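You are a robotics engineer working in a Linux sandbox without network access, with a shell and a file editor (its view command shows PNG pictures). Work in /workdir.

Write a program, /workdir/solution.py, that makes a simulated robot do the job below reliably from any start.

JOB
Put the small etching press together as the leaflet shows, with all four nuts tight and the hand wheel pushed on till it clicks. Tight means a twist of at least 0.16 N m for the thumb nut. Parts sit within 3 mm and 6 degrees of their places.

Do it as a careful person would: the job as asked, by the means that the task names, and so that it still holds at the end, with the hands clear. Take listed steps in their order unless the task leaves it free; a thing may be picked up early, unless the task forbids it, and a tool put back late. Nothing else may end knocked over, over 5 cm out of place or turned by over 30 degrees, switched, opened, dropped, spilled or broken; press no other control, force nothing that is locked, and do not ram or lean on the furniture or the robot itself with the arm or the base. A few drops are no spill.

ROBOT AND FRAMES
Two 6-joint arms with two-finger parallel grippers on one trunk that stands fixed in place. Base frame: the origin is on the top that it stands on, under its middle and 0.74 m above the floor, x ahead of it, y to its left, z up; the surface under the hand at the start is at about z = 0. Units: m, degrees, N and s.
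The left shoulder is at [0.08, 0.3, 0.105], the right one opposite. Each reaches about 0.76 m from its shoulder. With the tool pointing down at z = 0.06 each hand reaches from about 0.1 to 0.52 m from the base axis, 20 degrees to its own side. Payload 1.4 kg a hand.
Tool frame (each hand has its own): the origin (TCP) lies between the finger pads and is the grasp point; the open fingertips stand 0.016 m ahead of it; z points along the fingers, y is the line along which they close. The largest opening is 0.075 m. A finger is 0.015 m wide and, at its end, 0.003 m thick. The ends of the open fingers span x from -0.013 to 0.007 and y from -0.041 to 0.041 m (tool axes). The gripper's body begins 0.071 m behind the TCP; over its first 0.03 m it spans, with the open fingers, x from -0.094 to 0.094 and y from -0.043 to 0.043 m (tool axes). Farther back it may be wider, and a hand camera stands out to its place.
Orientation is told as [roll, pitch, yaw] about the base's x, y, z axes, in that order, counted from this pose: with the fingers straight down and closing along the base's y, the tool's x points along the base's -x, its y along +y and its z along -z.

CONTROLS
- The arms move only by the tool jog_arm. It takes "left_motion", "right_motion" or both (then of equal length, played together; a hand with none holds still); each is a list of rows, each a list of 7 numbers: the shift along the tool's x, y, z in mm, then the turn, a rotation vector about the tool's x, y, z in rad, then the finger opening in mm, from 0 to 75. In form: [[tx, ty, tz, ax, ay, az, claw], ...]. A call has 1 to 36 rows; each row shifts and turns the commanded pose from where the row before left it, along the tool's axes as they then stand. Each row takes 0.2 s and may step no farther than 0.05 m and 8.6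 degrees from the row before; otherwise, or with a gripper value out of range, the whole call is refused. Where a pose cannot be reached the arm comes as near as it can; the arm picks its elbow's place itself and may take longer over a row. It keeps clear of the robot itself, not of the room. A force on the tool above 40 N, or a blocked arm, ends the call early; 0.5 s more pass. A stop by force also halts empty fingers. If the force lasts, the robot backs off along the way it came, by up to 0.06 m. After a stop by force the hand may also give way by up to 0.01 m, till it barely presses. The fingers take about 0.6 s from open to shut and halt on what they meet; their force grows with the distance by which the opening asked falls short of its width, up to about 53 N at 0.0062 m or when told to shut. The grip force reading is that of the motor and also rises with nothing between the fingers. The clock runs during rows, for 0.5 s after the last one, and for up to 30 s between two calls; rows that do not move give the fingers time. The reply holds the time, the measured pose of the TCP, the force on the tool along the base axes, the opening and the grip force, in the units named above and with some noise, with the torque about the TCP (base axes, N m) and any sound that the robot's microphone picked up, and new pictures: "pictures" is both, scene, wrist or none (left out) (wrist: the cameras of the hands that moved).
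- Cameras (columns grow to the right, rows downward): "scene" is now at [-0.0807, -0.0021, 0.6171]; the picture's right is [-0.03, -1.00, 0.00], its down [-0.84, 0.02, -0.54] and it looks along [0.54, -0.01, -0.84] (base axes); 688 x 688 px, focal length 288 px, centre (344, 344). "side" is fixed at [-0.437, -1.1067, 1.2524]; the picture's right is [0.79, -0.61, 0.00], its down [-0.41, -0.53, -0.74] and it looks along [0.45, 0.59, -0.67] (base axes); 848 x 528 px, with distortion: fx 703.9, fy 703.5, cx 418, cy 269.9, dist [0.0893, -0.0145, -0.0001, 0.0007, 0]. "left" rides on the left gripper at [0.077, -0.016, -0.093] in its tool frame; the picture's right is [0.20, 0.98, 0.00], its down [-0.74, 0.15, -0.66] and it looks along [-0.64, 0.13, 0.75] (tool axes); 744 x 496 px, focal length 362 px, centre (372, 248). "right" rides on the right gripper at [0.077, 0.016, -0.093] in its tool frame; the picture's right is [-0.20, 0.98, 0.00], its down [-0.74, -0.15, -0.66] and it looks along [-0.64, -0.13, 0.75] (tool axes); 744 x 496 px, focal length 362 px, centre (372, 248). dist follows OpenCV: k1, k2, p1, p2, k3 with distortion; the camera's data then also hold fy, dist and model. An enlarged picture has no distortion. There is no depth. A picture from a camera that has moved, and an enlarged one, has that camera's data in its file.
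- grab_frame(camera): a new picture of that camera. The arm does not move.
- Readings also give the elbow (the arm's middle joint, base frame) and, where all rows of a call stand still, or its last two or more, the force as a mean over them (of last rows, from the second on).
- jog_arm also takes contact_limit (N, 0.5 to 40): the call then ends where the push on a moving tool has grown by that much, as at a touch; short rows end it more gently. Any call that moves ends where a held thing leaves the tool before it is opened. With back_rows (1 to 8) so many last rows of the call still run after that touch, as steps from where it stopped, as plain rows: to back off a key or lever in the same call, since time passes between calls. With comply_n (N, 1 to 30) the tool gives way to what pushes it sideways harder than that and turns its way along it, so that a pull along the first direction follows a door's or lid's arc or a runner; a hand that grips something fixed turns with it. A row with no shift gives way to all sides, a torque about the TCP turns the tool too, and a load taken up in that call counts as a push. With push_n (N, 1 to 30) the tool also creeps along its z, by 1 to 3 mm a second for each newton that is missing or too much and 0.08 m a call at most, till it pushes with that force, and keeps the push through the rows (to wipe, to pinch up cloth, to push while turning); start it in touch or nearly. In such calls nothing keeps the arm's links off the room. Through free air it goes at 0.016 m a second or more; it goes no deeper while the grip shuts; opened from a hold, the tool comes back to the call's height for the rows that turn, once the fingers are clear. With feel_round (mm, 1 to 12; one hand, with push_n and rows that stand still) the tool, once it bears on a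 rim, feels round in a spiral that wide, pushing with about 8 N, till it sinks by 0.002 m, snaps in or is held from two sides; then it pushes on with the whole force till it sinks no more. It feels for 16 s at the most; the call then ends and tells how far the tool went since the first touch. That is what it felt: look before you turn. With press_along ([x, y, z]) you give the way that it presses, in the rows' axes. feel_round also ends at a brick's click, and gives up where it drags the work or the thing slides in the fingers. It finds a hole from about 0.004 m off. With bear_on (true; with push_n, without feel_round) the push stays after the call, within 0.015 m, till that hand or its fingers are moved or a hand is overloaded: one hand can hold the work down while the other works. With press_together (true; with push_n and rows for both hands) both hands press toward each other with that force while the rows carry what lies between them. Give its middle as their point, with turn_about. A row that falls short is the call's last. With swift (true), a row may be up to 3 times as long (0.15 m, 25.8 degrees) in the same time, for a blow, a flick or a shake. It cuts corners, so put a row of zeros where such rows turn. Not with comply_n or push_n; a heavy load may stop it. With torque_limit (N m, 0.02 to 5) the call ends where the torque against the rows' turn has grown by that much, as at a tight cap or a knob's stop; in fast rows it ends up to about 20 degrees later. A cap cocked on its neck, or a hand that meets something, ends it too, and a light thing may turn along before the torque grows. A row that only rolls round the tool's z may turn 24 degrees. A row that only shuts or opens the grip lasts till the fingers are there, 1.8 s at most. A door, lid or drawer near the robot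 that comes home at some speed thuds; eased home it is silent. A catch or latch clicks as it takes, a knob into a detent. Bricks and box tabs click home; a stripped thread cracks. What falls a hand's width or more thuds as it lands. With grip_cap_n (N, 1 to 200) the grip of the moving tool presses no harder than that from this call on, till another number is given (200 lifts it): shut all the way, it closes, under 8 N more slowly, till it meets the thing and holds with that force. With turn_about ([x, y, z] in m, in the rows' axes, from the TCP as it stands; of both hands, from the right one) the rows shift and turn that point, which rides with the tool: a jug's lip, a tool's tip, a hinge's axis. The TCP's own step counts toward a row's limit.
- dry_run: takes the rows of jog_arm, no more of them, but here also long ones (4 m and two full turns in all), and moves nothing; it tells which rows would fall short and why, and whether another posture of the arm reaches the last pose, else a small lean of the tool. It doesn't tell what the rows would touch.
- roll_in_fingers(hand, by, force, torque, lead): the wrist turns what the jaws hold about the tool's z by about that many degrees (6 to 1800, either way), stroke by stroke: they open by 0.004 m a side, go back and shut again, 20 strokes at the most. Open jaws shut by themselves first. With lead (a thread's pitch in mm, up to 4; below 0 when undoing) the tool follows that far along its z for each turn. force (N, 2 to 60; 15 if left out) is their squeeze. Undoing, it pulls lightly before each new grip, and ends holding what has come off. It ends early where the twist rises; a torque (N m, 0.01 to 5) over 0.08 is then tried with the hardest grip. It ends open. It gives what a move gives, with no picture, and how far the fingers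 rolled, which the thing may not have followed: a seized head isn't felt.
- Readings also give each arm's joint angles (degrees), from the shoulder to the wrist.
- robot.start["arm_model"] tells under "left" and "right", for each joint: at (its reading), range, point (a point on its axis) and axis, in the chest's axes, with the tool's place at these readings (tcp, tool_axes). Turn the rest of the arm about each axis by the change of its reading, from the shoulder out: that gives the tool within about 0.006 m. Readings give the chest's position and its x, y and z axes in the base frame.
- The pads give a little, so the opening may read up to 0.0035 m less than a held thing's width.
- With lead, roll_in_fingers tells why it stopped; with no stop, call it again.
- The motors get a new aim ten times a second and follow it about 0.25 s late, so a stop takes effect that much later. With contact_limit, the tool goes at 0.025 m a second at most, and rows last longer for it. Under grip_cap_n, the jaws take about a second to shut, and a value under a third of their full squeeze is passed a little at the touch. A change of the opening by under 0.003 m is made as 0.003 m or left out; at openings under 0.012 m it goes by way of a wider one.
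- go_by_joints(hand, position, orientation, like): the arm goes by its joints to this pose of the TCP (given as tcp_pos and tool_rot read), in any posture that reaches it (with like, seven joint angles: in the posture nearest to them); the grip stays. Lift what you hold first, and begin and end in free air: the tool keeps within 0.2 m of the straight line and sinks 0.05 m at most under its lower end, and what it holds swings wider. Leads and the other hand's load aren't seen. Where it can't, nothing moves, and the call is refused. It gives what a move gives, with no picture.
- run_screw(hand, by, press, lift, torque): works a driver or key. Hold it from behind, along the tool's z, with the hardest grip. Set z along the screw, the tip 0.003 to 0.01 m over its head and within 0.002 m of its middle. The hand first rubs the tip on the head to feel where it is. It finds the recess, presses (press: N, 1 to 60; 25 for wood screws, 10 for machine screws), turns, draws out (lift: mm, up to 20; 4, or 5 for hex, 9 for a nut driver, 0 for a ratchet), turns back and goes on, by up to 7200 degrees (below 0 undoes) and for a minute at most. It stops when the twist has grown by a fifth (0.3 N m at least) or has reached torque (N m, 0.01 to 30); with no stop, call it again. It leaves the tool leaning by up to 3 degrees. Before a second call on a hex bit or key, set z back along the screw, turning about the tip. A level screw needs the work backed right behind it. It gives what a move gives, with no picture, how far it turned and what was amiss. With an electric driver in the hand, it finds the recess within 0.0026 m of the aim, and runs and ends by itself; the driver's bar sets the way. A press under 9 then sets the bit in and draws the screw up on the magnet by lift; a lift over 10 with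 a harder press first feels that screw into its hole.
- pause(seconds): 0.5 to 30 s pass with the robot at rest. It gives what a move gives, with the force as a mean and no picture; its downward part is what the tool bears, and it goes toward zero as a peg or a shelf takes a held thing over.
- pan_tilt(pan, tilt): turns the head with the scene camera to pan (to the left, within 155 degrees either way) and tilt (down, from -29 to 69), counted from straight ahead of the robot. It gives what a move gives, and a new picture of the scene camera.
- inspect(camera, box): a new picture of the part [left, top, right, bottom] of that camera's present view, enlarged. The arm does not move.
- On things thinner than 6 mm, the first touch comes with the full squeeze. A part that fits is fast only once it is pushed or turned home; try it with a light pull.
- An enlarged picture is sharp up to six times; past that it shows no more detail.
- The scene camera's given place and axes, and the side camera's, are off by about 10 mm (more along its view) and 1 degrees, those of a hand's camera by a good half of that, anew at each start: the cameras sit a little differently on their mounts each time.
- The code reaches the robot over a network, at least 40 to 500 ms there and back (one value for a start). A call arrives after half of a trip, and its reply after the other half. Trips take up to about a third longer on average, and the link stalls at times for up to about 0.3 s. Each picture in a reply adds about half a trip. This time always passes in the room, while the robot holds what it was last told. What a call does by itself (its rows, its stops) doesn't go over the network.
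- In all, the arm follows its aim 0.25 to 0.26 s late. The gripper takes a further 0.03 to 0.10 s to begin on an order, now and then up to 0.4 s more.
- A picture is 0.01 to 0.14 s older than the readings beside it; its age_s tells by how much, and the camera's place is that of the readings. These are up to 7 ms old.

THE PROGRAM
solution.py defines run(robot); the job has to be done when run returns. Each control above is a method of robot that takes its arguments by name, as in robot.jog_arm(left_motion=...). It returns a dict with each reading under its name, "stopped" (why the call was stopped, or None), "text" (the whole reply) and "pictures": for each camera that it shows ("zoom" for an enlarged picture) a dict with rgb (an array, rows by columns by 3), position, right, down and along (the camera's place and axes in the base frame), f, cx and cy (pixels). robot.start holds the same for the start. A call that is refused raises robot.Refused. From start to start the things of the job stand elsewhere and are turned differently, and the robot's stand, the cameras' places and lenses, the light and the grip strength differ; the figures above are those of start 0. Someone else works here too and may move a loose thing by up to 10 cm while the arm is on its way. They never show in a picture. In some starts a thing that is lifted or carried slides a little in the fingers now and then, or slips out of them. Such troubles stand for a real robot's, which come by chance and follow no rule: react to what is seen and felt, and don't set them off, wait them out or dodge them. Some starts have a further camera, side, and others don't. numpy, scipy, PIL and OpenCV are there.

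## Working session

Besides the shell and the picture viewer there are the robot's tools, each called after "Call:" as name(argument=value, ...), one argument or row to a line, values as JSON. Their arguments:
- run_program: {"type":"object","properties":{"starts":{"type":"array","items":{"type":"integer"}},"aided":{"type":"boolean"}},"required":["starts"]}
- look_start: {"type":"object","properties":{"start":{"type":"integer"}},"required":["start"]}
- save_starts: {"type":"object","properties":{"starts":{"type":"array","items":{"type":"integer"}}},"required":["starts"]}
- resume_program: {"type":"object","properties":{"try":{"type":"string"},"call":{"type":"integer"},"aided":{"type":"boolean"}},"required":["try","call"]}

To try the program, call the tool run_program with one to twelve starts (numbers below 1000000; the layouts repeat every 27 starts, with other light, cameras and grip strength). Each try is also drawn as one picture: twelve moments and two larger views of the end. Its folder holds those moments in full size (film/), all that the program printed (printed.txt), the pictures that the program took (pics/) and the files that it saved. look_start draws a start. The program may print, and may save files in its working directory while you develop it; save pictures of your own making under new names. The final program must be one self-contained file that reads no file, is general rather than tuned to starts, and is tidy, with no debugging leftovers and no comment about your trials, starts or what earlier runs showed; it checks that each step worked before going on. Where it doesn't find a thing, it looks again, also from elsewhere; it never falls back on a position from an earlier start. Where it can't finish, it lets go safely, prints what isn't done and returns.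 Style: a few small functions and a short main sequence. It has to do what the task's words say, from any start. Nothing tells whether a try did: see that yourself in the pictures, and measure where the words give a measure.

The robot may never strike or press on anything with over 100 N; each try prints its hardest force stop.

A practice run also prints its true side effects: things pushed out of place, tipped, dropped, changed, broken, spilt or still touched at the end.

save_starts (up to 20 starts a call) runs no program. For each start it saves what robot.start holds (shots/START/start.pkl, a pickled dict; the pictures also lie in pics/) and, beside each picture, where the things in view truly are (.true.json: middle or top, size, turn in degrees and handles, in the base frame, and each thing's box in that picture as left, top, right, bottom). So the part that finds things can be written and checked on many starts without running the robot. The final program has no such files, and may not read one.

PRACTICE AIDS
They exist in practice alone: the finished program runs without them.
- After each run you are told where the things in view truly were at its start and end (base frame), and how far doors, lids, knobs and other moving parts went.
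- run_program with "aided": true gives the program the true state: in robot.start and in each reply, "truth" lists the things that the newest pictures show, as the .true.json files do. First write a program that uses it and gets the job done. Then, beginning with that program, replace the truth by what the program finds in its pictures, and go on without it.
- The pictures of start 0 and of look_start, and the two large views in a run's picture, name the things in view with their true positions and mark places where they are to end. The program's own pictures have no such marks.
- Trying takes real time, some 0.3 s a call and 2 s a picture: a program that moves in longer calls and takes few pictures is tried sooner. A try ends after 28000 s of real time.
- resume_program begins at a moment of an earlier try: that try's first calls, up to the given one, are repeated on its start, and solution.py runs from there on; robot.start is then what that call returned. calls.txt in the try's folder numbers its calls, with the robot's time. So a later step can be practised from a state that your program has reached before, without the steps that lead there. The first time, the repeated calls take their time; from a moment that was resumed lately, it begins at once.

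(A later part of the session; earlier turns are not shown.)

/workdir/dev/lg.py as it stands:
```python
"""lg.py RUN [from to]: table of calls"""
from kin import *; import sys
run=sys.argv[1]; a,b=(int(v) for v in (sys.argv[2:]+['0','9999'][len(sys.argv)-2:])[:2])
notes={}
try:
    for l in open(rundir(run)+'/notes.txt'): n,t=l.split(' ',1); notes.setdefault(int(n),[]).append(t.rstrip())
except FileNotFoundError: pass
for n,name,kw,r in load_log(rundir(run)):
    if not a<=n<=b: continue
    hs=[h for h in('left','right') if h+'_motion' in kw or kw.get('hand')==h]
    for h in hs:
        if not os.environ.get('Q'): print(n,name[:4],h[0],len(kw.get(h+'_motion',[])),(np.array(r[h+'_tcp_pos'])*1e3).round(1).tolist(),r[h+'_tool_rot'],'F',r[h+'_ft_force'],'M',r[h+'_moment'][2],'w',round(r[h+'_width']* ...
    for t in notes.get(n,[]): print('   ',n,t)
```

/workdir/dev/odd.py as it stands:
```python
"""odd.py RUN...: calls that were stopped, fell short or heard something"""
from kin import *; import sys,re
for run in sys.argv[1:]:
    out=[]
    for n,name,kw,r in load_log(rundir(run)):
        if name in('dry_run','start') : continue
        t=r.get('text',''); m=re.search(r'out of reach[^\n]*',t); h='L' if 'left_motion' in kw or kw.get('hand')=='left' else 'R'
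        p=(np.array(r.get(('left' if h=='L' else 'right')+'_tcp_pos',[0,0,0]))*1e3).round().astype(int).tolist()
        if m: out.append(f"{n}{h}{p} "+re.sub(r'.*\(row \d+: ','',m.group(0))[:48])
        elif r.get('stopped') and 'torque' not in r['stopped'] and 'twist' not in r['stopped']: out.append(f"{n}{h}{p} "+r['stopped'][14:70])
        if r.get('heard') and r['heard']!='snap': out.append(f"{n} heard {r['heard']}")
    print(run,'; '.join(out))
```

```bash
cd /workdir/dev; cat p_7nut.py p_8wheel.py p_9main.py; cat inj.py full.py rig.py final.py
```

```text
# ---------------------------------------------------------------- the thumb nuts

SNUG = .38  # N m as read, of which about .1 is the wrist's friction


def stroke_poses(arm, part, height):
    """Tool poses round a nut at this height over its seat: clockwise as far as the wrist rolls, and bearing down."""
    stud = upright(arm.frame, arm.frame[2, 3]) @ part.seat
    out = stud[:2, 3] - arm.points[0, :2]
    middle = np.arctan2(out[1], out[0]) / DEG - yaw_of(stud)
    helix = np.linspace((108, max(height, 0)), (-108, max(height - .004, 0)), 30)
    return [stud @ pinch(0, 0, .0065 + z, middle + turn) for turn, z in helix]


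def twist_on(arm):
    """Turn on in small steps; tells whether the twist stays at a tight nut's."""
    twists = [0]
    while len(twists) < (16 if max(twists) > .2 else 7) and arm.q[5] < arm.high[5] - 3 * DEG and min(twists[-2:]) < SNUG:
        arm.send([arm.solve(arm.chain(arm.command)[0] @ spin('z', 2), arm.command)])
        twists.append(arm.reply[arm.side + '_moment'][2])
    note('TWIST', twists, round(arm.width, 1), round(arm.q[5] / DEG, 1))
    arm.relax()
    return min(twists[-2:]) >= SNUG


def stroke(arm, part, height):
    """Take a new grip on a nut and turn it; tells whether it came tight."""
    poses = stroke_poses(arm, part, height)
    back = [arm.joints(pose(at[:3, :3], poses[0][:3, 3])) for at in poses]
    arm.follow(back[np.argmin([abs(q[5] - arm.q[5]) for q in back])::-1])
    arm.approach(poses[0])
    arm.grip(0)
    try:
        with contextlib.suppress(Trouble):
            arm.follow([arm.joints(at) for at in poses[1:]], False, torque_limit=.18 if height < .0025 else .35)
        return holds(arm, part) and bool(arm.reply['stopped']) and twist_on(arm)
    finally:
        arm.grip(36)


def tighten(job, arm, part):
    """Turn a nut down its stud, stroke by stroke, till it bears on the bar and is tight."""
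    arm.relax()
    arm.grip(36)
    arm.held, tight = np.eye(4), False
    for _ in range(22):
        arm.reset()
        at, score = see_seat(job, arm, part)
        miss = gap(part.seat, at)
        note('NUT', fmt(miss), round(score, 2), tight)
        if score < .5 or norm(miss[:2]) > 3 * MM:
            raise Trouble('the thumb nut is not on its stud')
        if tight and miss[2] < 2 * MM:
            return
        tight = stroke(arm, part, miss[2])
    raise Trouble('a thumb nut does not get tight')


# ---------------------------------------------------------------- the hand wheel

def back_up(job):
    """Set the right hand's fingertips against the far cheek."""
    def look():
        return job.see_frame(arm, arm.view()) @ shift(y=-.008) @ touch
    arm, touch = job.right, pinch(0, -.0505, .056, 90, 55)
    arm.grip(36)
    arm.held = np.eye(4)
    arm.travel(job.frame @ shift(y=-.03) @ touch, HIGH)
    arm.steer(look, 3 * MM, 3)
    arm.line(arm.frame @ shift(y=.002) @ touch, .003, False)


def press_together(job, rest, forces):
    """Both hands push along the shaft with these forces, each joint led as far as its softness asks."""
    rows = {}
    for arm, q, sign in zip(job.arms, rest, (-1, 1)):
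        give = arm.chain(q + arm.errors[:6])[1][:3].T @ job.frame[:3, 1] * sign / STIFFNESS
        rows[arm.side + '_motion'], steps = arm.rows([q + give * force for force in forces])
        arm.command = steps[-1]
    reply = job.robot.jog_arm(**rows)
    for arm in job.arms:
        arm.read(reply)
    return reply


def push_home(job):
    """Push the wheel harder and harder against the other hand, till it clicks."""
    back_up(job)
    rest = [arm.q for arm in job.arms]
    for force in range(3, 46, 3):
        reply = press_together(job, rest, np.linspace(force - 3, force, 5)[1:])
        clicked = any(sound in reply.get('heard', '') for sound in ('snap', 'click'))
        stopped = reply['stopped'] or 'out of reach' in reply['text']
        note('PUSH', force, reply['left_ft_force'], reply['right_ft_force'], reply.get('heard'))
        if clicked or stopped:
            break
    if stopped:
        for arm in job.arms:
            arm.lose_track()
    else:
        press_together(job, rest, np.linspace(force, 0, force // 2 + 2)[1:])
    if clicked:
        job.left.relax()
        job.left.grip(WHEEL.width + 12)
    job.right.line(shift(*job.frame[:3, 1] * -.03) @ job.right.pose, free=False)
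    job.right.park()
    if not clicked:
        raise Trouble('the hand wheel does not click')


# ---------------------------------------------------------------- the job

def left_in_frame(job, arm, part):
    """The pose of a part that was brought to the frame and is not seen anywhere else."""
    if job.brought is part and len(job.loose[part.name]) < sum(other.name == part.name for other in job.todo):
        arm.held = inv(part.grip)
        hover(job, arm, part)
        at, score = see_seat(job, arm, part, 3)
        note('LEFT IN', fmt(gap(part.seat, at)), round(score, 2))
        return at if score > .65 else None


def fetch(job, arm, part):
    """Take a part up, unless it turns out to sit in its place already; the other arm brings what is too far."""
    at = left_in_frame(job, arm, part)
    if at is not None:
        if seated(part, at, part.slack if part.name == 'thumb nut' else .003):
            return False
        at = arm.frame @ at
    else:
        seek(job, part.name)
        at = job.loose[part.name].pop(0)
    if at[1, 3] * np.sign(arm.points[0, 1]) < -.11:
        other = job.right if arm is job.left else job.left
        straight = part._replace(grip=pinch(0, 0, .017, 0)) if part is WHEEL else part
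        take(job, other, straight, at)
        at = put_down(job, other, straight, [(arm, part)])
    take(job, arm, part, at)
    return True


def mount(job):
    """Bring the next part to its seat, make it fast, and see that it sits right."""
    part = job.todo[0]
    arm = getattr(job, part.side)
    if holds(arm, part) or fetch(job, arm, part):
        if (part.grip @ arm.held)[2, 2] < np.cos(12 * DEG):
            take(job, arm, part, put_down(job, arm, part, [(arm, part)]))
        lay_in(job, arm, part)
        if part is WHEEL:
            push_home(job)
    if part.name == 'thumb nut':
        tighten(job, arm, part)
    let_go(arm, part, along(job.frame @ part.seat, min(part.clear, .06)))
    at, score = see_seat(job, arm, part)
    note('SEAT', part.name, fmt(gap(part.seat, at)), round(score, 2), tr(robot_log, part.name), tr(robot_log, 'press frame'))
    if score < .5 or not seated(part, at):
        raise Trouble(f'the {part.name} does not sit right')
    job.built = job.built.plus(part.shape, at)
    job.todo.pop(0)


def withdraw(job):
    """After trouble: take the hands back and up, with the part if it is still held."""
    for arm in job.arms:
        with contextlib.suppress(Trouble):
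            arm.relax()
            if job.todo and holds(arm, job.todo[0]):
                arm.line(along(arm.pose @ arm.held, .025) @ arm.pose, free=False)
            elif arm.claw == 0:
                arm.grip(min(arm.width + 12, 75))
            arm.line(shift(z=max(HIGH - arm.pose[2, 3], 0)) @ arm.pose, free=False)


def persist(step, job):
    """Do a step; after trouble, look at everything anew and try again."""
    for attempt in range(6):
        try:
            if attempt:
                withdraw(job)
                survey(job)
            return step(job)
        except (Trouble, job.robot.Refused) as trouble:
            print(f'{trouble}; looking again')
            note('TROUBLE', trouble)
            last = trouble
    raise Trouble(last)


def wake(job):
    """Let each hand's camera measure its own place, then look at the table."""
    for arm in job.arms:
        for outward in (15, 0, 35):
            arm.park(outward)
            if arm.find_fingers():
                break
    survey(job)


def clear_hands(job):
    """Set down what is still held, and park both arms."""
    withdraw(job)
    for arm in job.arms:
        if job.todo and holds(arm, job.todo[0]):
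            put_down(job, arm, job.todo[0])
        arm.park()


def run(robot):
    job = Job(robot, [LOWER_ROLLER, BED, FELT, TOP_ROLLER, *BARS, *NUTS, WHEEL])
    try:
        persist(wake, job)
        persist(place_frame, job)
        while job.todo:
            persist(mount, job)
        print('The press is put together.')
    except Trouble as trouble:
        print(f"Stopped: {trouble}. Not done: {', '.join(part.name for part in job.todo)}.")
    with contextlib.suppress(Trouble):
        persist(clear_hands, job)
import sys; sys.path.insert(0,'/workdir/dev')
from rig import *
PLAN={81:{1:4,9:5},82:{0:4,10:4},84:{2:4,5:4},85:{3:4,8:3},87:{1:3,4:6},88:{0:3,3:3,9:4}}
def inject(plan):
    send=P.Arm.send; state=dict(k=0,job=None)
    def snd(arm,commands,**o):
        job=state['job']
        if job and job.todo and arm.side==job.todo[0].side and holds(arm,job.todo[0]):
            i=11-len(job.todo); state['k']+=1
            if plan.get(i)==state['k']:
                del plan[i]; rows,steps=arm.rows(commands); rows=rows[:36]; m=len(rows)*2//3
                for r in rows[m:]: r[6]=min(75.,job.todo[0].width+12)
                arm.read(arm.robot.jog_arm(**{arm.side+'_motion':rows[:m+3]})); arm.read(arm.robot.jog_arm(**{arm.side+'_motion':[[0]*7]}))
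                note('INJECT',job.todo[0].name); arm.lose_track(); raise Trouble('injected slip')
        else: state['k']=0 if job and job.todo and arm.side==job.todo[0].side else state['k']
        send(arm,commands,**o)
    P.Arm.send=snd
    return lambda step,job: state.update(job=job)
def run(robot):
    robot=hook(robot); snapshots(inject(dict(PLAN.get(int(os.getcwd().split('start')[1]),{}))))
    P.run(robot); report(P.last_job)
import sys; sys.path.insert(0,'/workdir/dev')
from rig import *
def run(robot):
    robot=hook(robot); snapshots()
    P.run(robot); report(P.last_job)
"""dev wrapper: logging, overlays of matches, state snapshots"""
import sys, os, pickle, time, glob, importlib.util, shutil
import numpy as np, cv2
from kin import Log, load_log, rundir
if os.getcwd().startswith('/workdir/runs/'):
    shutil.copy('/workdir/dev/press.py','press.py'); sys.path.insert(0,os.getcwd())
import press as P
from press import *
NAME={id(v):k for k,v in SHAPES.items()}
def draw(view,items,scale=2,crop=None):
    im=cv2.resize((255*(view.rgb/255.)**.6).astype(np.uint8),None,fx=scale,fy=scale,interpolation=cv2.INTER_CUBIC); U=[]
    for sh,M in items:
        E,u,n,w=view.outline(sh,M); U.append(u)
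        for p,r in zip(u,w): cv2.circle(im,tuple(int(v) for v in ((p+.5)*scale-.5)*16),14,(255,0,0) if r>.5 else (0,255,0),-1,cv2.LINE_AA,4)
    if crop is not None and sum(map(len,U)):
        U=np.vstack(U)*scale; a=np.maximum(U.min(0)-crop,0).astype(int); b=(U.max(0)+crop).astype(int); im=im[a[1]:b[1],a[0]:b[0]]
    return im
SEEN={}
def sname(sh):
    if id(sh) in NAME: return NAME[id(sh)]
    if id(sh) not in SEEN:
        SEEN[id(sh)]=(f'shape{len(SEEN)}',sh); os.makedirs('shapes',exist_ok=True)
        pickle.dump(sh,open(f'shapes/{SEEN[id(sh)][0]}.pkl','wb'))
    return SEEN[id(sh)][0]
def sget(n,run): return SHAPES[n] if n in SHAPES else pickle.load(open(f'{rundir(run)}/shapes/{n}.pkl','rb'))
def hook(robot,verbose=True):
    robot=Log(robot); raw=P.match; f=open('matches.pkl','wb'); init=P.View.__init__
    def vinit(self,picture,*a,**k): init(self,picture,*a,**k); self.n=robot.n
    def match(view,shape,at,ways,tries=400):
        out=raw(view,shape,at,ways,tries)
        pickle.dump(dict(n=view.n,f=view.f,centre=view.centre,pose=view.pose,bl=[(sname(s),p) for s,p in view.blockers],shape=sname(shape),at=at,ways=ways,tries=tries,out=out),f); f.flush()
        if verbose: note(f'match {sname(shape)} {out[1]:.2f} moved {fmt(gap(at,out[0]))}')
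        return out
    follow=P.Arm.follow
    def fol(self,path,*a,**k):
        try: follow(self,path,*a,**k)
        finally: note('   follow miss',fmt(gap(self.place(path[-1]),self.pose)),'dq',np.degrees(self.q-path[-1]).round(2),'bias',np.degrees(self.bias).round(1))
    P.Arm.follow=fol
    P.match=match; P.View.__init__=vinit; P.robot_log=robot; P.note=note; P.fmt=fmt; P.tr=tr
    return robot
def note(*a):
    with open('notes.txt','a') as f: print(P.robot_log.n,*a,file=f)
def truth_survey(job,noise=.008):
    """stand-in for the scene survey"""
    th={}; rng=np.random.default_rng(1)
    for t in job.robot.start['truth']: th[t['name'],tuple(t['centre'])]=t
    job.trays=[]; job.loose={}
    for t in th.values():
        x,y,z=t['centre']; x,y=np.array([x,y])+rng.normal(size=2)*noise; n=t['name'].replace(' pad',''); yaw=t.get('yaw',0)
        if n=='press frame': job.frame=flat(x,y,0,yaw+180)
        elif 'tray' in n: job.trays.append(flat(x,y,0,yaw))
        elif n in SHAPES:
            z={'lower roller':z,'top roller':z,'bed plate':z-.003,'felt':z-.002,'bearing bar':z,'thumb nut':z-.007,'hand wheel':z-.0145}[n]
            job.loose.setdefault(n,[]).append(flat(x+.01*(n=='top roller'),y,z,yaw+180))
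def matches(run):
    out=[]
    with open(rundir(run)+'/matches.pkl','rb') as f:
        while True:
            try: out.append(pickle.load(f))
            except EOFError: return out
def review(run,m):
    files=sorted(glob.glob(f"{rundir(run)}/im/{m['n']:04d}_*.jpg"))
    return View(dict(rgb=cv2.imread(files[0])[...,::-1].copy(),f=m['f'],cx=m['centre'][0]+.5,cy=m['centre'][1]+.5),m['pose'],[(sget(n,run),p) for n,p in m['bl']])
class Pick(pickle.Pickler):
    def persistent_id(s,o): return 'robot' if isinstance(o,Log) else 'S'+NAME[id(o)] if id(o) in NAME else None
def save(job,tag):
    with open(f'state_{tag}.pkl','wb') as f: Pick(f).dump(job)
    print(f'== {tag}: call {job.robot.n} clock {max(a.reply["clock"] for a in job.arms)}')
def load(robot,run,tag):
    class Un(pickle.Unpickler):
        def persistent_load(s,k): return robot if k=='robot' else SHAPES[k[1:]]
    return Un(open(f'{rundir(run)}/state_{tag}.pkl','rb')).load()
def fmt(d): return f'[{d[0]*1e3:.1f} {d[1]*1e3:.1f} {d[2]*1e3:.1f} | {d[3]/DEG:.1f} {d[4]/DEG:.1f} {d[5]/DEG:.1f}]'
def tr(robot,name): return [(t['centre'],t['yaw'],t['tilt']) for t in robot.truth if name in t['name']]
def txt(r): return [l for l in r['text'].split('\n') if not l.startswith(('clock','left_','right_','chest','head','left joints','right joints'))]
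def rebuilt(job):
    old=job.built; job.built=copy.copy(SHAPES['frame']); job.built.planes=job.built.planes+old.planes[len(job.built.planes):]
def tiles(job):
    sc=View(job.robot.start['pictures']['scene']); out=[]
    for y in (.36,-.03,-.42):
        u=np.clip(sc.pixels(np.array([.26,y,0])),115,688-115).round()
        out.append(job.robot.inspect(camera='scene',box=[int(v) for v in (*(u-115),*(u+115))]))
    return out
def fake_survey(job,noise=.006):
    for arm in job.arms: arm.park()
    job.busy=None; first=job.frame is None
    th={(t['name'],tuple(t['centre'])):t for r in [job.robot.start]*first+tiles(job) for t in r.get('truth') or []}
    rng=np.random.default_rng(job.robot.n); job.trays=[]; job.loose={}
    note('TRUTH',[(t['name'],t['centre'],t.get('yaw'),t.get('tilt')) for t in th.values() if 'tray' not in t['name'] and 'yaw' in t])
    fr=[flat(*t['centre'][:2],0,t['yaw']+180) for t in th.values() if t['name']=='press frame'][0]
    if first or norm(gap(job.frame,fr)[:2])>.02: job.frame_moved(fr)
    for t in th.values():
        x,y,z=t['centre']; l=apply(inv(fr),t['centre']); x,y=np.array([x,y])+rng.normal(size=2)*noise; n=t['name'].replace(' pad',''); yaw=t.get('yaw',0)
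        if 'tray' in n: job.trays.append(flat(x,y,0,yaw))
        elif n in SHAPES and not(abs(l[0])<.1 and abs(l[1])<.055):
            z={'lower roller':z,'top roller':z,'bed plate':z-.003,'felt':z-.002,'bearing bar':z,'thumb nut':z-.007,'hand wheel':z-.0145}[n]
            at=flat(x,y,z,yaw+180)
            job.loose.setdefault(n,[]).append(at@shift(y=-.01*(n=='top roller')))
def fake_seek(job,name):
    fake_survey(job)
    if not job.loose.get(name): raise Trouble(f'no {name} is to be seen')

def report(job):
    """truth of the parts in the frame (aided only)"""
    sc=View(job.robot.pan_tilt(pan=0,tilt=57)['pictures']['scene']); u=sc.pixels(job.frame[:3,3]+(0,0,.04))
    r=job.robot.inspect(camera='scene',box=[int(v) for v in (*(u-65),*(u+65))]); T=[t for t in r.get('truth') or [] if 'yaw' in t]
    fr=[flat(*t['centre'][:2],0,t['yaw']+180) for t in T if t['name']=='press frame']
    if not fr: return
    out=[]
    for t in T:
        l=apply(inv(fr[0]),t['centre'])*1e3
        if abs(l[0])<110 and abs(l[1])<90 and t['name']!='press frame': out.append(f"{t['name'][:9]} {l[0]:.1f},{l[1]:.1f},{l[2]:.1f}"+(f" y{(t['yaw']-yaw_of(fr[0])+90)%180-90:.1f}" if t['name'][:3] in('bed','fel','bea') else ''))
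    print('END','; '.join(out)); note('END','; '.join(out))
def snapshots(extra=None):
    raw=P.persist
    def persist(step,job):
        if extra: extra(step,job)
        raw(step,job); tag=step.__name__+(str(11-len(job.todo)) if step is P.mount else '')
        with open(f'state_{tag}.pkl','wb') as f: Pick(f).dump(job)
        note('STATE',tag,max(a.reply["clock"] for a in job.arms)); P.last_job=job
    P.persist=persist
"""writes the clean program"""
import glob,re,sys
s=''.join(open(f).read() for f in sorted(glob.glob('/workdir/dev/p_*.py')))
s=''.join(l for l in s.splitlines(True) if not re.match(r'\s*note\(',l))
open(sys.argv[1],'w').write(s); compile(s,'x','exec')
print(len(s.splitlines()),'lines; longest',max(map(len,s.splitlines())),[w for w in('note','fmt(','robot_log') if w in s])
```

```bash
cd /workdir/dev; python3 odd.py 32.84 32.82 2>&1 | cut -c1-220 | head -50; grep -n "TROUBLE\|INJECT\|SEAT\|LEFT IN\|STATE\|LOW " ../runs/032_start84/notes.txt | cut -c1-200 | head -70
```

```text
32.84 208L[454, 187, 108]  5 (left hand): the held thing left the tool; the comman; 299R[247, -40, 129]  16 (right hand): the held thing left the tool; the comm; 372R[240, -30, 95]  10 (right hand): the force on the tool
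32.82 
93:12 STATE wake 19.0
234:139 STATE place_frame 248.2
297:177 LOW lower roller [0.1 1.0 9.7 | -0.4 -0.2 -0.4]
301:182 SEAT lower roller [-0.3 0.2 -0.0 | -0.5 -0.0 -0.5] 0.9 [([0.195, -0.021, 0.025], -179.0, 90)] [([0.196, -0.022, 0.05], -179.0, 0)]
302:182 STATE mount1 330.9
332:208 TROUBLE the left arm was stopped (stopped in row 5 (left hand): the held thing left the tool; the commanded pose is now the measured one)
504:271 LOW bed plate [-0.7 0.0 -0.2 | -0.1 -0.2 0.1]
508:276 SEAT bed plate [-0.6 -0.4 -0.5 | 0.0 0.1 0.1] 0.97 [([0.195, -0.022, 0.042], -179.0, 0)] [([0.196, -0.022, 0.05], -179.0, 0)]
509:276 STATE mount2 488.6
532:299 TROUBLE the right arm was stopped (stopped in row 16 (right hand): the held thing left the tool; the commanded pose is now the measured one)
645:334 INJECT felt
647:334 TROUBLE injected slip
742:352 LEFT IN [-2.3 -4.4 -1.2 | 0.4 -0.3 -0.1] 1.0
766:372 TROUBLE the right arm was stopped (stopped in row 10 (right hand): the force on the tool passed its limit at 40 N (the readings are from after the stop); the commanded pose is now the measured
861:389 LEFT IN [-2.1 -4.3 -1.3 | -0.1 0.3 -0.4] 1.0
885:409 TROUBLE the right arm was stopped (stopped in row 9 (right hand): the force on the tool passed its limit at 40 N (the readings are from after the stop); the commanded pose is now the measured 
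974:426 LEFT IN [-2.3 -4.3 -1.5 | 0.5 -0.8 -0.0] 0.99
1043:471 LOW felt [1.4 2.2 -0.5 | 0.6 0.3 -0.1]
1066:482 LOW felt [-0.8 -0.5 -0.7 | -0.1 0.5 0.2]
1070:487 SEAT felt [-1.5 0.3 -0.9 | 0.1 -0.1 0.4] 1.0 [([0.194, -0.021, 0.047], 2.0, 0)] [([0.196, -0.022, 0.05], -179.0, 0)]
1071:487 STATE mount3 875.0
1149:537 LOW top roller [0.1 -5.9 25.8 | -1.4 -0.1 -0.1]
1168:546 LOW top roller [0.1 -4.9 26.1 | -1.1 -0.1 -0.1]
1209:566 LOW top roller [0.6 -2.3 0.6 | 1.4 0.1 0.2]
1213:571 SEAT top roller [0.3 -0.9 -0.5 | 0.8 -0.1 0.4] 0.75 [([0.196, -0.012, 0.063], -178.0, 90)] [([0.196, -0.022, 0.05], -179.0, 0)]
1214:571 STATE mount4 1021.1
1262:607 LOW bearing bar [0.6 0.1 -0.4 | 0.2 0.1 0.1]
1266:612 SEAT bearing bar [0.7 0.2 -0.7 | -0.1 0.1 -0.2] 0.88 [([0.375, -0.22, 0.016], -90.0, 0), ([0.195, 0.02, 0.078], -179.0, 0)] [([0.196, -0.022, 0.05], -179.0, 0)]
1267:612 STATE mount5 1097.2
1288:632 INJECT bearing bar
1290:632 TROUBLE injected slip
1374:650 LEFT IN [0.2 -0.7 -0.4 | 0.5 0.1 -0.2] 0.92
1378:655 SEAT bearing bar [0.4 -0.8 -1.4 | 0.0 0.2 -0.5] 0.85 [([0.197, -0.063, 0.078], -179.0, 0), ([0.195, 0.02, 0.078], -179.0, 0)] [([0.196, -0.022, 0.05], -179.0, 0)]
1379:655 STATE mount6 1174.7
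1458:699 LOW thumb nut [-0.2 0.0 6.3 | 0.3 -0.4 0.1]
1532:792 SEAT thumb nut [0.2 -0.2 0.5 | 0.0 -0.1 -0.1] 0.89 [([0.221, 0.02, 0.095], 98.0, 0), ([0.359, -0.416, 0.009], -20.0, 32), ([0.226, -0.4, 0.007], -119.0, 0), ([0.362, -0.301, 0.012], -78.0, 0)
1533:792 STATE mount7 1501.3
1574:819 LOW thumb nut [0.1 -0.2 5.5 | -0.6 0.1 0.2]
1648:911 SEAT thumb nut [-0.0 -0.1 0.3 | 0.2 -0.2 0.0] 0.95 [([0.221, 0.02, 0.095], 98.0, 0), ([0.359, -0.416, 0.009], -20.0, 31), ([0.169, 0.019, 0.095], 97.0, 0), ([0.363, -0.301, 0.012], -78.0, 0)]
1649:911 STATE mount8 1807.8
1701:941 LOW thumb nut [-0.4 0.3 6.4 | 0.0 -0.2 0.1]
1776:1042 SEAT thumb nut [-0.2 0.2 0.8 | -0.1 0.0 0.0] 0.99 [([0.221, 0.02, 0.095], 98.0, 0), ([0.359, -0.416, 0.009], -20.0, 31), ([0.169, 0.019, 0.095], 97.0, 0), ([0.223, -0.062, 0.095], -47.0, 0)]
1777:1042 STATE mount9 2137.6
1824:1072 LOW thumb nut [-0.6 0.0 6.9 | 0.0 0.6 -0.0]
1898:1165 SEAT thumb nut [0.0 0.0 0.2 | 0.1 -0.0 0.1] 0.92 [([0.221, 0.02, 0.095], 99.0, 0), ([0.171, -0.063, 0.095], 1.0, 0), ([0.169, 0.019, 0.095], 97.0, 0), ([0.223, -0.062, 0.095], -47.0, 0)] [([
1899:1165 STATE mount10 2470.1
1979:1227 LOW hand wheel [-3.7 0.0 1.8 | 1.0 0.6 1.2]
2002:1256 SEAT hand wheel [-0.7 0.4 -1.0 | -0.3 -0.1 0.3] 0.88 [([0.194, 0.044, 0.062], 69.0, 90)] [([0.196, -0.022, 0.05], -179.0, 0)]
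2003:1256 STATE mount11 2650.8
2008:1266 STATE clear_hands 2672.5
```

```bash
cd /workdir/dev; python3 lg.py 32.84 350 374 | cut -c1-200 | head -70
```

```text
350 jog_ r 36 [247.3, -18.1, 129.2] [0.0, -0.3, 3.5] F [-4.9, -7.1, -3.5] M 0.1 w 12.0 0   
351 jog_ r 1 [246.0, -17.0, 129.3] [0.0, -0.4, 3.5] F [-3.7, -7.7, -3.3] M 0.1 w 12.0 0   
    351    follow miss [1.2 4.2 0.9 | 1.0 0.7 -0.6] dq [-0.32  0.54 -0.83 -0.05 -1.18  0.28] bias [-0.  -0.1  0.1  0.3  0.1 -0.1]
    352 match shape12 0.93 moved [1.4 1.4 0.4 | -0.1 -0.3 -0.5]
    352 match felt 1.00 moved [-2.1 -4.5 -1.2 | 0.4 -0.3 -0.1]
    352 LEFT IN [-2.3 -4.4 -1.2 | 0.4 -0.3 -0.1] 1.0
353 jog_ r 1 [246.1, -15.0, 129.5] [0.1, -0.5, 3.7] F [-2.3, -4.6, -2.1] M 0.1 w 62.8 0   Traceback (most recent call last):
  File "/workdir/dev/lg.py", line 12, in <module>
    if not os.environ.get('Q'): print(n,name[:4],h[0],len(kw.get(h+'_motion',[])),(np.array(r[h+'_tcp_pos'])*1e3).round(1).tolist(),r[h+'_tool_rot'],'F',r[h+'_ft_force'],'M',r[h+'_moment'][2],'w',round(r[h+'_width']*1e3,1),round(r[h+'_grasp_force']),('q',np.array(r[h+'_joint angles'])[J6].tolist()) if os.environ.get('J') else '',r['stopped'] or '',[l for l in r['text'].split('\n') if not l.startswith(('clock','left_','right_','chest','head','left joints','right joints'))] or '')
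                                                                                            ~^^^^^^^^^^^^^^
KeyError: 'right_tcp_pos'
```

```bash
cd /workdir/dev; cat show.py lg.py tt.py | head -70; python3 tt.py 32.84 felt 270 1266 | cut -c1-160 | head -30
```

```text
"""show.py RUN n1 n2 ... : overlays of the matches made in those pictures"""
from rig import *; from plot import grid
run=sys.argv[1]; M=matches(run); ims=[]; sc=float(os.environ.get('S',1)); cols=int(os.environ.get('C',2))
for n in map(int,sys.argv[2:]):
    ms=[m for m in M if m['n']==n]
    if not ms: im=cv2.imread(sorted(glob.glob(f"{rundir(run)}/im/{n:04d}_*.jpg"))[0])[...,::-1]; im=cv2.resize((255*(im/255.)**.6).astype(np.uint8),None,fx=sc,fy=sc)
    else: im=draw(review(run,ms[-1]),[(sget(m['shape'],run),m['out'][0]) for m in ms],sc); print(n,[(m['shape'],round(m['out'][1],2)) for m in ms])
    im=np.ascontiguousarray(im); cv2.putText(im,str(n),(5,20),0,.7,(255,255,0),2); ims.append(im)
grid(ims,cols)
"""lg.py RUN [from to]: table of calls"""
from kin import *; import sys
run=sys.argv[1]; a,b=(int(v) for v in (sys.argv[2:]+['0','9999'][len(sys.argv)-2:])[:2])
notes={}
try:
    for l in open(rundir(run)+'/notes.txt'): n,t=l.split(' ',1); notes.setdefault(int(n),[]).append(t.rstrip())
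except FileNotFoundError: pass
for n,name,kw,r in load_log(rundir(run)):
    if not a<=n<=b: continue
    hs=[h for h in('left','right') if h+'_motion' in kw or kw.get('hand')==h]
    for h in hs:
        if not os.environ.get('Q'): print(n,name[:4],h[0],len(kw.get(h+'_motion',[])),(np.array(r[h+'_tcp_pos'])*1e3).round(1).tolist(),r[h+'_tool_rot'],'F',r[h+'_ft_force'],'M',r[h+'_moment'][2],'w',round(r[h+'_width']*1e3,1),round(r[h+'_grasp_force']),('q',np.array(r[h+'_joint angles'])[J6].tolist()) if os.environ.get('J') else '',r['stopped'] or '',[l for l in r['text'].split('\n') if not l.startswith(('clock','left_','right_','chest','head','left joints','right joints'))] or '')
    for t in notes.get(n,[]): print('   ',n,t)
"""tt.py RUN name[,name] [a b]: truth changes"""
from kin import *; import sys
a,b=(int(v) for v in (sys.argv[3:]+['0','9999'][len(sys.argv)-3:])[:2]); last={}
for n,name,kw,r in load_log(rundir(sys.argv[1])):
    if not a<=n<=b or not r.get('pictures'): continue
    cur={}
    for t in r.get('truth') or []:
        if any(k in t['name'] for k in sys.argv[2].split(',')) and 'yaw' in t: cur.setdefault(t['name'][-7:],[]).append((*[round(v*1e3) for v in t['centre']],round(t['yaw']),t['tilt']))
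    ch={k:v for k,v in cur.items() if last.get(k)!=v}; last.update(cur)
    if ch: print(n,ch)
271 {'elt pad': [(295, -240, 15, -90, 0)]}
297 {'elt pad': [(295, -240, 47, -89, 1)]}
311 {'elt pad': [(230, -111, 6, -157, 6)]}
329 {'elt pad': [(230, -114, 37, -159, 6)]}
332 {'elt pad': [(198, -20, 117, -179, 1)]}
346 {'elt pad': [(193, -26, 47, -179, 0)]}
448 {'elt pad': [(195, -22, 78, 179, 0)]}
452 {'elt pad': [(195, -25, 117, 2, 0)]}
454 {'elt pad': [(196, -22, 115, 1, 0)]}
456 {'elt pad': [(197, -21, 59, 1, 1)]}
458 {'elt pad': [(196, -22, 49, 1, 0)]}
460 {'elt pad': [(196, -21, 54, 1, 1)]}
462 {'elt pad': [(194, -21, 55, 1, 0)]}
466 {'elt pad': [(194, -22, 55, 1, 0)]}
468 {'elt pad': [(195, -20, 54, 1, 1)]}
471 {'elt pad': [(196, -19, 47, 1, 1)]}
473 {'elt pad': [(195, -19, 59, 2, 0)]}
475 {'elt pad': [(196, -20, 53, 1, 1)]}
477 {'elt pad': [(194, -22, 52, 2, 1)]}
479 {'elt pad': [(195, -21, 52, 2, 1)]}
482 {'elt pad': [(194, -21, 47, 2, 0)]}
571 {'elt pad': [(194, -20, 47, 2, 0)]}
607 {'elt pad': [(193, -20, 47, 2, 0)]}
1227 {'elt pad': [(193, -21, 47, 2, 0)]}
1232 {'elt pad': [(193, -22, 47, 2, 0)]}
1256 {'elt pad': [(193, -21, 47, 2, 0)]}
```

```bash
cd /workdir/dev; sed -i "s/    hs=\[h for h in('left','right') if h+'_motion' in kw or kw.get('hand')==h\]/    hs=[h for h in('left','right') if (h+'_motion' in kw or kw.get('hand')==h) and name!='dry_run']/" lg.py; python3 lg.py 32.84 354 374 | cut -c1-200 | head -50; python3 lg.py 32.84 428 448 | cut -c1-170 | grep -v "follow miss"
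```

```text
355 jog_ r 3 [245.8, -15.9, 140.8] [-0.1, -0.4, 3.7] F [-5.6, -7.5, -6.0] M 0.01 w 62.8 0   
    355    follow miss [-0.4 -0.4 0.9 | -0.1 0.0 0.0] dq [ 0.04  0.   -0.2   0.31  0.07  0.  ] bias [-0.  -0.1  0.2  0.1  0.1 -0.1]
356 jog_ r 5 [224.2, -28.1, 137.7] [-1.0, -1.4, 3.3] F [6.3, 6.7, 3.5] M 0.08 w 62.8 0   
    356    follow miss [0.7 -1.8 -2.6 | -0.3 0.4 -0.2] dq [-0.35  0.16  0.46 -0.13 -0.14 -0.2 ] bias [ 0.2 -0.2 -0.1  0.2  0.2  0. ]
357 jog_ r 3 [223.0, -26.9, 128.5] [-0.9, -1.5, 3.7] F [5.7, 5.6, 3.4] M 0.02 w 62.8 0   
    357    follow miss [-0.3 -0.7 0.3 | -0.2 0.2 0.2] dq [-0.03  0.18 -0.26  0.4  -0.04 -0.25] bias [ 0.2 -0.2  0.1 -0.1  0.2  0. ]
    358 match felt 0.99 moved [0.2 -0.2 -0.1 | -0.2 -0.1 -0.0]
359 jog_ r 4 [245.4, -27.0, 112.4] [-1.1, -1.9, 3.3] F [-5.7, -5.2, -2.4] M -0.05 w 62.8 0   
    359    follow miss [-0.6 -0.2 -0.8 | -0.1 -0.1 0.1] dq [ 0.12 -0.13  0.35 -0.24  0.12 -0.01] bias [ 0.1 -0.2  0.1  0.1  0.2  0. ]
360 jog_ r 4 [242.1, -30.1, 93.2] [-1.9, -1.2, 3.5] F [3.8, 5.3, 14.7] M -0.02 w 62.8 0   
    360    follow miss [-3.1 -3.4 10.4 | -0.9 0.4 0.3] dq [ 0.18 -0.32 -1.87  3.14  0.21 -0.1 ] bias [ 0.1 -0.2  0.8 -0.6  0.2  0. ]
    361 match felt 1.00 moved [-0.3 1.2 0.1 | -0.0 0.1 0.0]
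    361 STEER [-3.0 -5.0 17.8 | -0.8 0.4 0.3]
362 jog_ r 10 [240.6, -29.3, 93.4] [-0.8, -1.8, 3.4] F [5.8, 2.2, 20.5] M 0.15 w 62.8 0   
    362    follow miss [-2.9 -4.9 17.7 | 0.4 -0.1 -0.0] dq [-0.2  -2.01 -1.38  3.05 -0.15 -0.18] bias [ 0.3  0.5  1.5 -1.3  0.3  0.1]
    363 match felt 1.00 moved [0.0 0.1 -0.5 | -0.0 0.0 -0.1]
    363 STEER [-3.0 -4.8 18.1 | 0.4 -0.2 0.0]
364 jog_ r 10 [240.6, -29.3, 93.2] [-0.5, -1.7, 3.3] F [4.8, -0.1, 23.4] M 0.1 w 62.8 0   
    364    follow miss [-3.0 -4.9 18.0 | 0.7 -0.0 -0.0] dq [-0.32 -2.24 -1.15  2.83 -0.42 -0.28] bias [ 0.4  1.2  2.2 -2.   0.5  0.3]
    365 match felt 1.00 moved [-0.2 0.1 -0.2 | 0.1 0.2 0.1]
    365 STEER [-2.9 -4.7 18.2 | 0.6 -0.2 -0.1]
366 jog_ r 9 [239.3, -30.5, 91.5] [-0.8, -1.7, 3.5] F [5.3, 0.3, 25.7] M 0.15 w 62.8 0   
    366    follow miss [-4.2 -6.3 16.6 | 0.3 -0.2 0.1] dq [-0.11 -2.43 -0.6   2.66 -0.03 -0.18] bias [ 0.5  1.9  2.5 -2.7  0.5  0.4]
    367 match felt 1.00 moved [-1.2 -1.5 -1.7 | -0.2 0.1 -0.0]
    367 STEER [-3.1 -4.8 18.1 | 0.5 -0.3 0.1]
368 jog_ r 9 [239.3, -30.6, 91.3] [-0.6, -1.6, 3.4] F [4.6, -0.1, 30.2] M 0.17 w 62.8 0   
    368    follow miss [-3.0 -5.0 18.2 | 0.7 -0.2 0.0] dq [-0.24 -2.39 -1.03  2.75 -0.27 -0.26] bias [ 0.7  2.6  3.1 -3.4  0.7  0.6]
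    369 match felt 1.00 moved [-0.2 -0.0 -0.2 | -0.1 -0.0 -0.0]
    369 STEER [-2.9 -4.8 18.2 | 0.8 -0.2 0.0]
370 jog_ r 9 [239.2, -30.5, 89.4] [-1.2, -1.5, 3.6] F [6.3, 2.0, 32.1] M 0.19 w 62.8 0   
    370    follow miss [-2.9 -4.8 16.5 | 0.2 -0.1 0.2] dq [-0.1  -1.86 -1.32  2.98 -0.   -0.33] bias [ 0.7  3.3  3.8 -4.1  0.7  0.8]
    371 match felt 0.99 moved [-0.2 -0.3 -1.7 | -0.2 0.1 0.1]
372 jog_ r 15 [240.0, -30.2, 94.8] [0.8, -3.3, 3.4] F [-1.3, -2.2, 2.4] M 0.03 w 62.8 0  stopped in row 10 (right hand): the force on the tool passed its limit at 40 N (the readings are from after the
    372    follow miss [0.6 0.7 41.4 | 2.0 -1.7 -0.1] dq [ 0.03 -3.76 -4.86  5.94  0.09  0.11] bias [0. 0. 0. 0. 0. 0.]
    372 TROUBLE the right arm was stopped (stopped in row 10 (right hand): the force on the tool passed its limit at 40 N (the readings are from after the stop); the commanded pose is now the measured
373 jog_ l 2 [82.9, 566.4, 146.7] [0.1, -0.1, 83.1] F [-0.3, -7.8, -3.7] M -0.03 w 68.2 0   ['stops so far: 1, the hardest at 40 N']
374 jog_ l 2 [81.8, 568.1, 144.7] [0.6, 0.1, 83.0] F [-1.4, -3.5, -2.5] M -0.01 w 68.2 0   ['stops so far: 1, the hardest at 40 N']
429 jog_ r 36 [170.5, -26.5, 142.1] [-0.2, 2.5, -179.7] F [2.3, 6.4, 4.0] M -0.05 w 62.8 0   ['stops so far: 2, the hardest at 40 N']
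430 jog_ r 2 [168.0, -25.6, 141.5] [-0.1, 2.7, -176.3] F [2.1, 5.6, 3.5] M -0.07 w 62.8 0   ['stops so far: 2, the hardest at 40 N']
431 jog_ r 3 [172.1, -27.3, 127.0] [0.8, 2.4, -176.7] F [-1.3, 0.8, 4.3] M -0.07 w 62.8 0   ['stops so far: 2, the hardest at 40 N']
    432 match felt 1.00 moved [-0.5 1.2 0.5 | -1.1 1.3 -0.3]
433 jog_ r 4 [148.9, -22.9, 112.9] [1.2, 0.7, -176.7] F [2.4, -0.6, 3.3] M 0.02 w 62.8 0   ['stops so far: 2, the hardest at 40 N']
434 jog_ r 4 [149.2, -23.6, 83.5] [1.8, 0.6, -176.9] F [0.1, 1.4, 3.6] M -0.01 w 62.8 0   ['stops so far: 2, the hardest at 40 N']
    435 match felt 0.98 moved [0.5 1.8 2.5 | -0.2 0.2 0.2]
    435 STEER [1.4 2.8 2.6 | 0.7 0.0 -0.4]
436 jog_ r 10 [152.1, -21.7, 77.7] [1.6, 0.4, -176.8] F [2.8, 0.6, 3.1] M 0.07 w 62.8 0   ['stops so far: 2, the hardest at 40 N']
    437 match felt 0.98 moved [-0.4 0.6 -1.6 | -0.1 0.1 0.4]
    437 STEER [-1.4 1.3 -2.1 | 0.3 -0.3 -0.7]
438 jog_ r 10 [151.6, -21.2, 76.9] [1.5, 0.1, -176.4] F [0.8, -0.8, 1.4] M 0.07 w 62.8 0   ['stops so far: 2, the hardest at 40 N']
    439 match felt 0.97 moved [0.7 -0.7 -0.2 | 0.0 -0.2 -0.3]
    439 STEER [0.2 -0.5 -2.9 | 0.2 -0.8 0.1]
440 jog_ r 9 [151.9, -22.1, 78.8] [1.4, 0.9, -176.6] F [1.9, -1.1, 2.3] M 0.06 w 62.8 0   ['stops so far: 2, the hardest at 40 N']
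    441 match felt 1.00 moved [-0.1 0.6 0.7 | 0.0 0.2 0.3]
    441 STEER [-0.6 1.5 -1.0 | 0.1 0.2 -0.5]
442 jog_ r 10 [151.1, -20.9, 77.6] [1.3, 0.7, -176.1] F [0.6, 1.0, 1.0] M 0.07 w 62.8 0   ['stops so far: 2, the hardest at 40 N']
    443 match felt 0.97 moved [-0.4 -0.6 -0.8 | -0.1 -0.2 -0.2]
    443 STEER [0.4 -1.1 -1.7 | -0.1 -0.2 0.3]
444 jog_ r 8 [150.3, -21.3, 63.9] [1.5, 0.6, -176.1] F [0.2, -0.3, 5.6] M 0.09 w 62.8 0   ['stops so far: 2, the hardest at 40 N']
445 jog_ r 4 [150.8, -21.4, 63.7] [1.5, 0.6, -176.2] F [0.0, 1.5, 7.6] M 0.08 w 62.8 0   ['stops so far: 2, the hardest at 40 N']
    445 GRASP felt [0.4 -0.7 2.7 | 0.1 -0.2 0.2]
446 jog_ r 1 [151.1, -18.1, 63.5] [0.7, 0.9, -176.1] F [0.1, 1.0, 5.2] M 0.03 w 51.6 14   ['stops so far: 2, the hardest at 40 N']
447 jog_ r 6 [151.3, -16.7, 95.7] [0.5, 0.9, -176.2] F [1.5, -0.2, -4.0] M 0.07 w 51.6 14   ['stops so far: 2, the hardest at 40 N']
    448 match felt 0.99 moved [1.3 -1.8 0.9 | -0.2 -0.6 -2.0]
    448 HELD [1.5 1.9 1.8 | -0.1 0.8 2.2]
```

```bash
cd /workdir/dev; grep -l "left the tool" ../runs/0{26,28,30,31,32}*/notes.txt; ls -d ../runs/0{26,28,30,31,32}* | wc -l; grep -h "END" ../runs/03[02]*/notes.txt | cut -c1-330; python3 tt.py 32.82 felt | cut -c1-160 | tail -16; grep -n "felt\|top roller" ../runs/032_start82/notes.txt | grep "LOW\|SEAT\|HELD\|GRASP" | cut -c1-160
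```

```text
../runs/026_start0/notes.txt
../runs/032_start84/notes.txt
28
914 END lower rol -1.0,-1.0,25.0; bed plate -1.0,-1.0,42.0 y0.0; felt pad -1.0,0.0,47.0 y0.0; top rolle 0.3,9.0,62.0; bearing b -0.6,41.0,78.0 y0.0; bearing b -0.4,-40.0,78.0 y0.0; thumb nut -26.5,-41.1,95.0; thumb nut -26.6,41.0,95.0; thumb nut 25.6,-40.9,95.0; thumb nut 25.5,41.1,95.0; hand whee -0.7,66.1,62.0
1212 END lower rol -1.0,0.0,25.0; bed plate -0.0,-1.0,42.0 y0.0; felt pad 0.0,2.0,47.0 y0.0; top rolle 0.2,9.0,62.0; bearing b -0.3,41.0,78.0 y-1.0; bearing b 0.3,-41.0,78.0 y0.0; thumb nut -25.7,-41.6,95.0; thumb nut 26.3,-41.5,95.0; thumb nut -26.3,40.5,95.0; thumb nut 25.7,40.6,95.0; hand whee -0.8,66.0,62.0
992 END lower rol -1.0,0.0,25.0; bed plate 0.0,-0.0,42.0 y0.0; felt pad -1.0,-1.0,47.0 y-1.0; top rolle 0.3,9.0,62.0; bearing b 0.4,41.0,78.0 y0.0; bearing b -0.4,-41.0,78.0 y0.0; thumb nut 25.6,-40.9,95.0; thumb nut 26.5,41.1,95.0; thumb nut -25.6,41.9,95.0; thumb nut -26.4,-40.1,95.0; hand whee -0.7,66.1,62.0
1054 END lower rol -0.0,1.0,25.0; bed plate -0.0,0.0,42.0 y0.0; felt pad -0.0,0.0,47.0 y0.0; top rolle 0.8,9.0,62.0; bearing b -0.7,42.0,78.0 y0.0; bearing b 0.7,-41.0,78.0 y0.0; thumb nut 26.7,-40.5,95.0; thumb nut -25.3,-40.4,95.0; thumb nut -25.7,41.6,95.0; thumb nut 26.3,41.5,95.0; hand whee 0.8,66.0,62.0
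1029 END lower rol -1.0,-0.1,25.0; bed plate 0.1,-1.0,42.0 y0.0; felt pad 0.1,-1.0,47.0 y0.0; top rolle -0.6,9.0,62.0; bearing b -0.9,42.0,78.0 y0.0; bearing b -1.1,-41.2,78.0 y0.0; thumb nut 25.2,40.9,95.0; thumb nut -26.9,41.2,95.0; thumb nut 25.9,-41.3,95.0; thumb nut -26.2,-40.9,95.0; hand whee -0.6,66.1,62.0
970 END lower rol -1.0,1.0,25.0; bed plate -2.0,-0.0,42.0 y0.0; felt pad -2.0,-0.0,47.0 y0.0; top rolle -0.2,10.0,62.0; bearing b -0.7,41.0,78.0 y0.0; bearing b -0.3,-42.0,78.0 y0.0; thumb nut 25.3,41.4,95.0; thumb nut 25.7,-40.6,95.0; thumb nut -26.7,40.5,95.0; thumb nut -26.3,-41.5,95.0; hand whee 0.8,68.0,62.0
921 END lower rol 0.0,0.0,25.0; bed plate -1.0,0.0,42.0 y0.0; felt pad 0.0,0.0,47.0 y0.0; top rolle 0.0,9.0,62.0; bearing b 1.0,41.0,78.0 y0.0; bearing b 0.0,-41.0,78.0 y-1.0; thumb nut 26.0,-41.0,95.0; thumb nut -26.0,41.0,95.0; thumb nut 26.0,41.0,95.0; thumb nut -26.0,-41.0,95.0; hand whee 0.0,67.0,62.0
1135 END lower rol 0.0,-1.0,25.0; bed plate 0.0,-1.0,42.0 y0.0; felt pad -1.1,3.0,47.0 y3.0; top rolle -0.2,10.0,62.0; bearing b -0.3,-41.0,78.0 y0.0; bearing b -0.7,41.0,78.0 y0.0; thumb nut 26.3,40.5,95.0; thumb nut -25.7,40.6,95.0; thumb nut -26.3,-41.5,95.0; thumb nut 25.7,-41.6,95.0
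1268 END lower rol -1.0,0.0,25.0; bed plate -0.0,-1.0,42.0 y1.0; felt pad -3.0,1.1,47.0 y1.0; top rolle 0.2,9.0,62.0; bearing b 0.3,-41.0,78.0 y0.0; bearing b -0.3,42.0,78.0 y0.0; thumb nut 25.7,41.6,95.0; thumb nut -25.7,-40.6,95.0; thumb nut -26.3,40.5,95.0; thumb nut 26.3,-40.5,95.0; hand whee -0.8,66.0,62.0
983 END lower rol -1.0,1.0,25.0; bed plate -1.0,-1.0,42.0 y0.0; felt pad -1.0,1.0,47.0 y1.0; top rolle -0.2,9.0,62.0; bearing b -0.7,41.0,78.0 y0.0; bearing b -0.3,-40.0,78.0 y1.0; thumb nut -26.3,-40.5,95.0; thumb nut 25.7,-40.6,95.0; thumb nut -26.7,41.5,95.0; thumb nut 25.3,41.4,95.0; hand whee -1.2,67.0,62.0
684 END lower rol -1.0,1.0,25.0; bed plate 1.0,0.0,42.0 y0.0; felt pad -1.0,-1.0,47.0 y-1.0; top rolle -1.0,10.0,62.0; bearing b -59.0,6.0,58.0 y0.0; bearing b 0.0,42.0,78.0 y-1.0
1069 END lower rol -1.0,-1.0,25.0; bed plate -0.0,1.0,42.0 y0.0; felt pad -2.0,1.0,47.0 y-1.0; top rolle -0.2,11.0,62.0; bearing b -0.3,-41.0,78.0 y-1.0; bearing b -0.7,41.0,78.0 y0.0; thumb nut 25.7,-41.6,95.0; thumb nut 26.3,40.5,95.0; thumb nut -25.7,41.6,95.0
0 {'elt pad': [(295, -240, 15, -90, 0)]}
179 {'elt pad': [(296, -239, 46, -90, 0)]}
182 {'elt pad': [(171, -24, 118, 179, 0)]}
184 {'elt pad': [(171, -26, 58, 179, 0)]}
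186 {'elt pad': [(170, -24, 53, 179, 1)]}
189 {'elt pad': [(169, -24, 49, 179, 1)]}
194 {'elt pad': [(169, -24, 47, 179, 0)]}
265 {'elt pad': [(170, -24, 47, 179, 0)]}
355 {'elt pad': [(170, -24, 47, 180, 0)]}
383 {'elt pad': [(170, -23, 47, 180, 0)]}
404 {'elt pad': [(170, -23, 47, -180, 0)]}
519 {'elt pad': [(170, -23, 47, -179, 0)]}
761 {'elt pad': [(170, -23, 47, -178, 0)]}
790 {'elt pad': [(170, -22, 47, -178, 0)]}
339:176 GRASP felt [2.2 0.3 0.1 | 0.2 -0.2 0.1]
362:189 LOW felt [-0.2 0.3 1.5 | -0.1 -0.1 0.0]
366:194 SEAT felt [-1.2 1.1 -1.5 | 0.1 -0.1 0.3] 1.0 [([0.169, -0.024, 0.047], 179.0, 0)] [([0.171, -0.025, 0.05], 179.0, 0)]
381:209 GRASP top roller [-1.1 -0.6 -0.2 | -0.2 -0.1 -0.1]
416:228 LOW top roller [0.3 -0.4 -0.0 | 0.9 -0.1 0.3]
420:233 SEAT top roller [-0.5 -1.1 -0.9 | 0.9 -0.0 0.2] 0.82 [([0.171, -0.015, 0.063], 179.0, 90)] [([0.171, -0.025, 0.05], 179.0, 0)]
```

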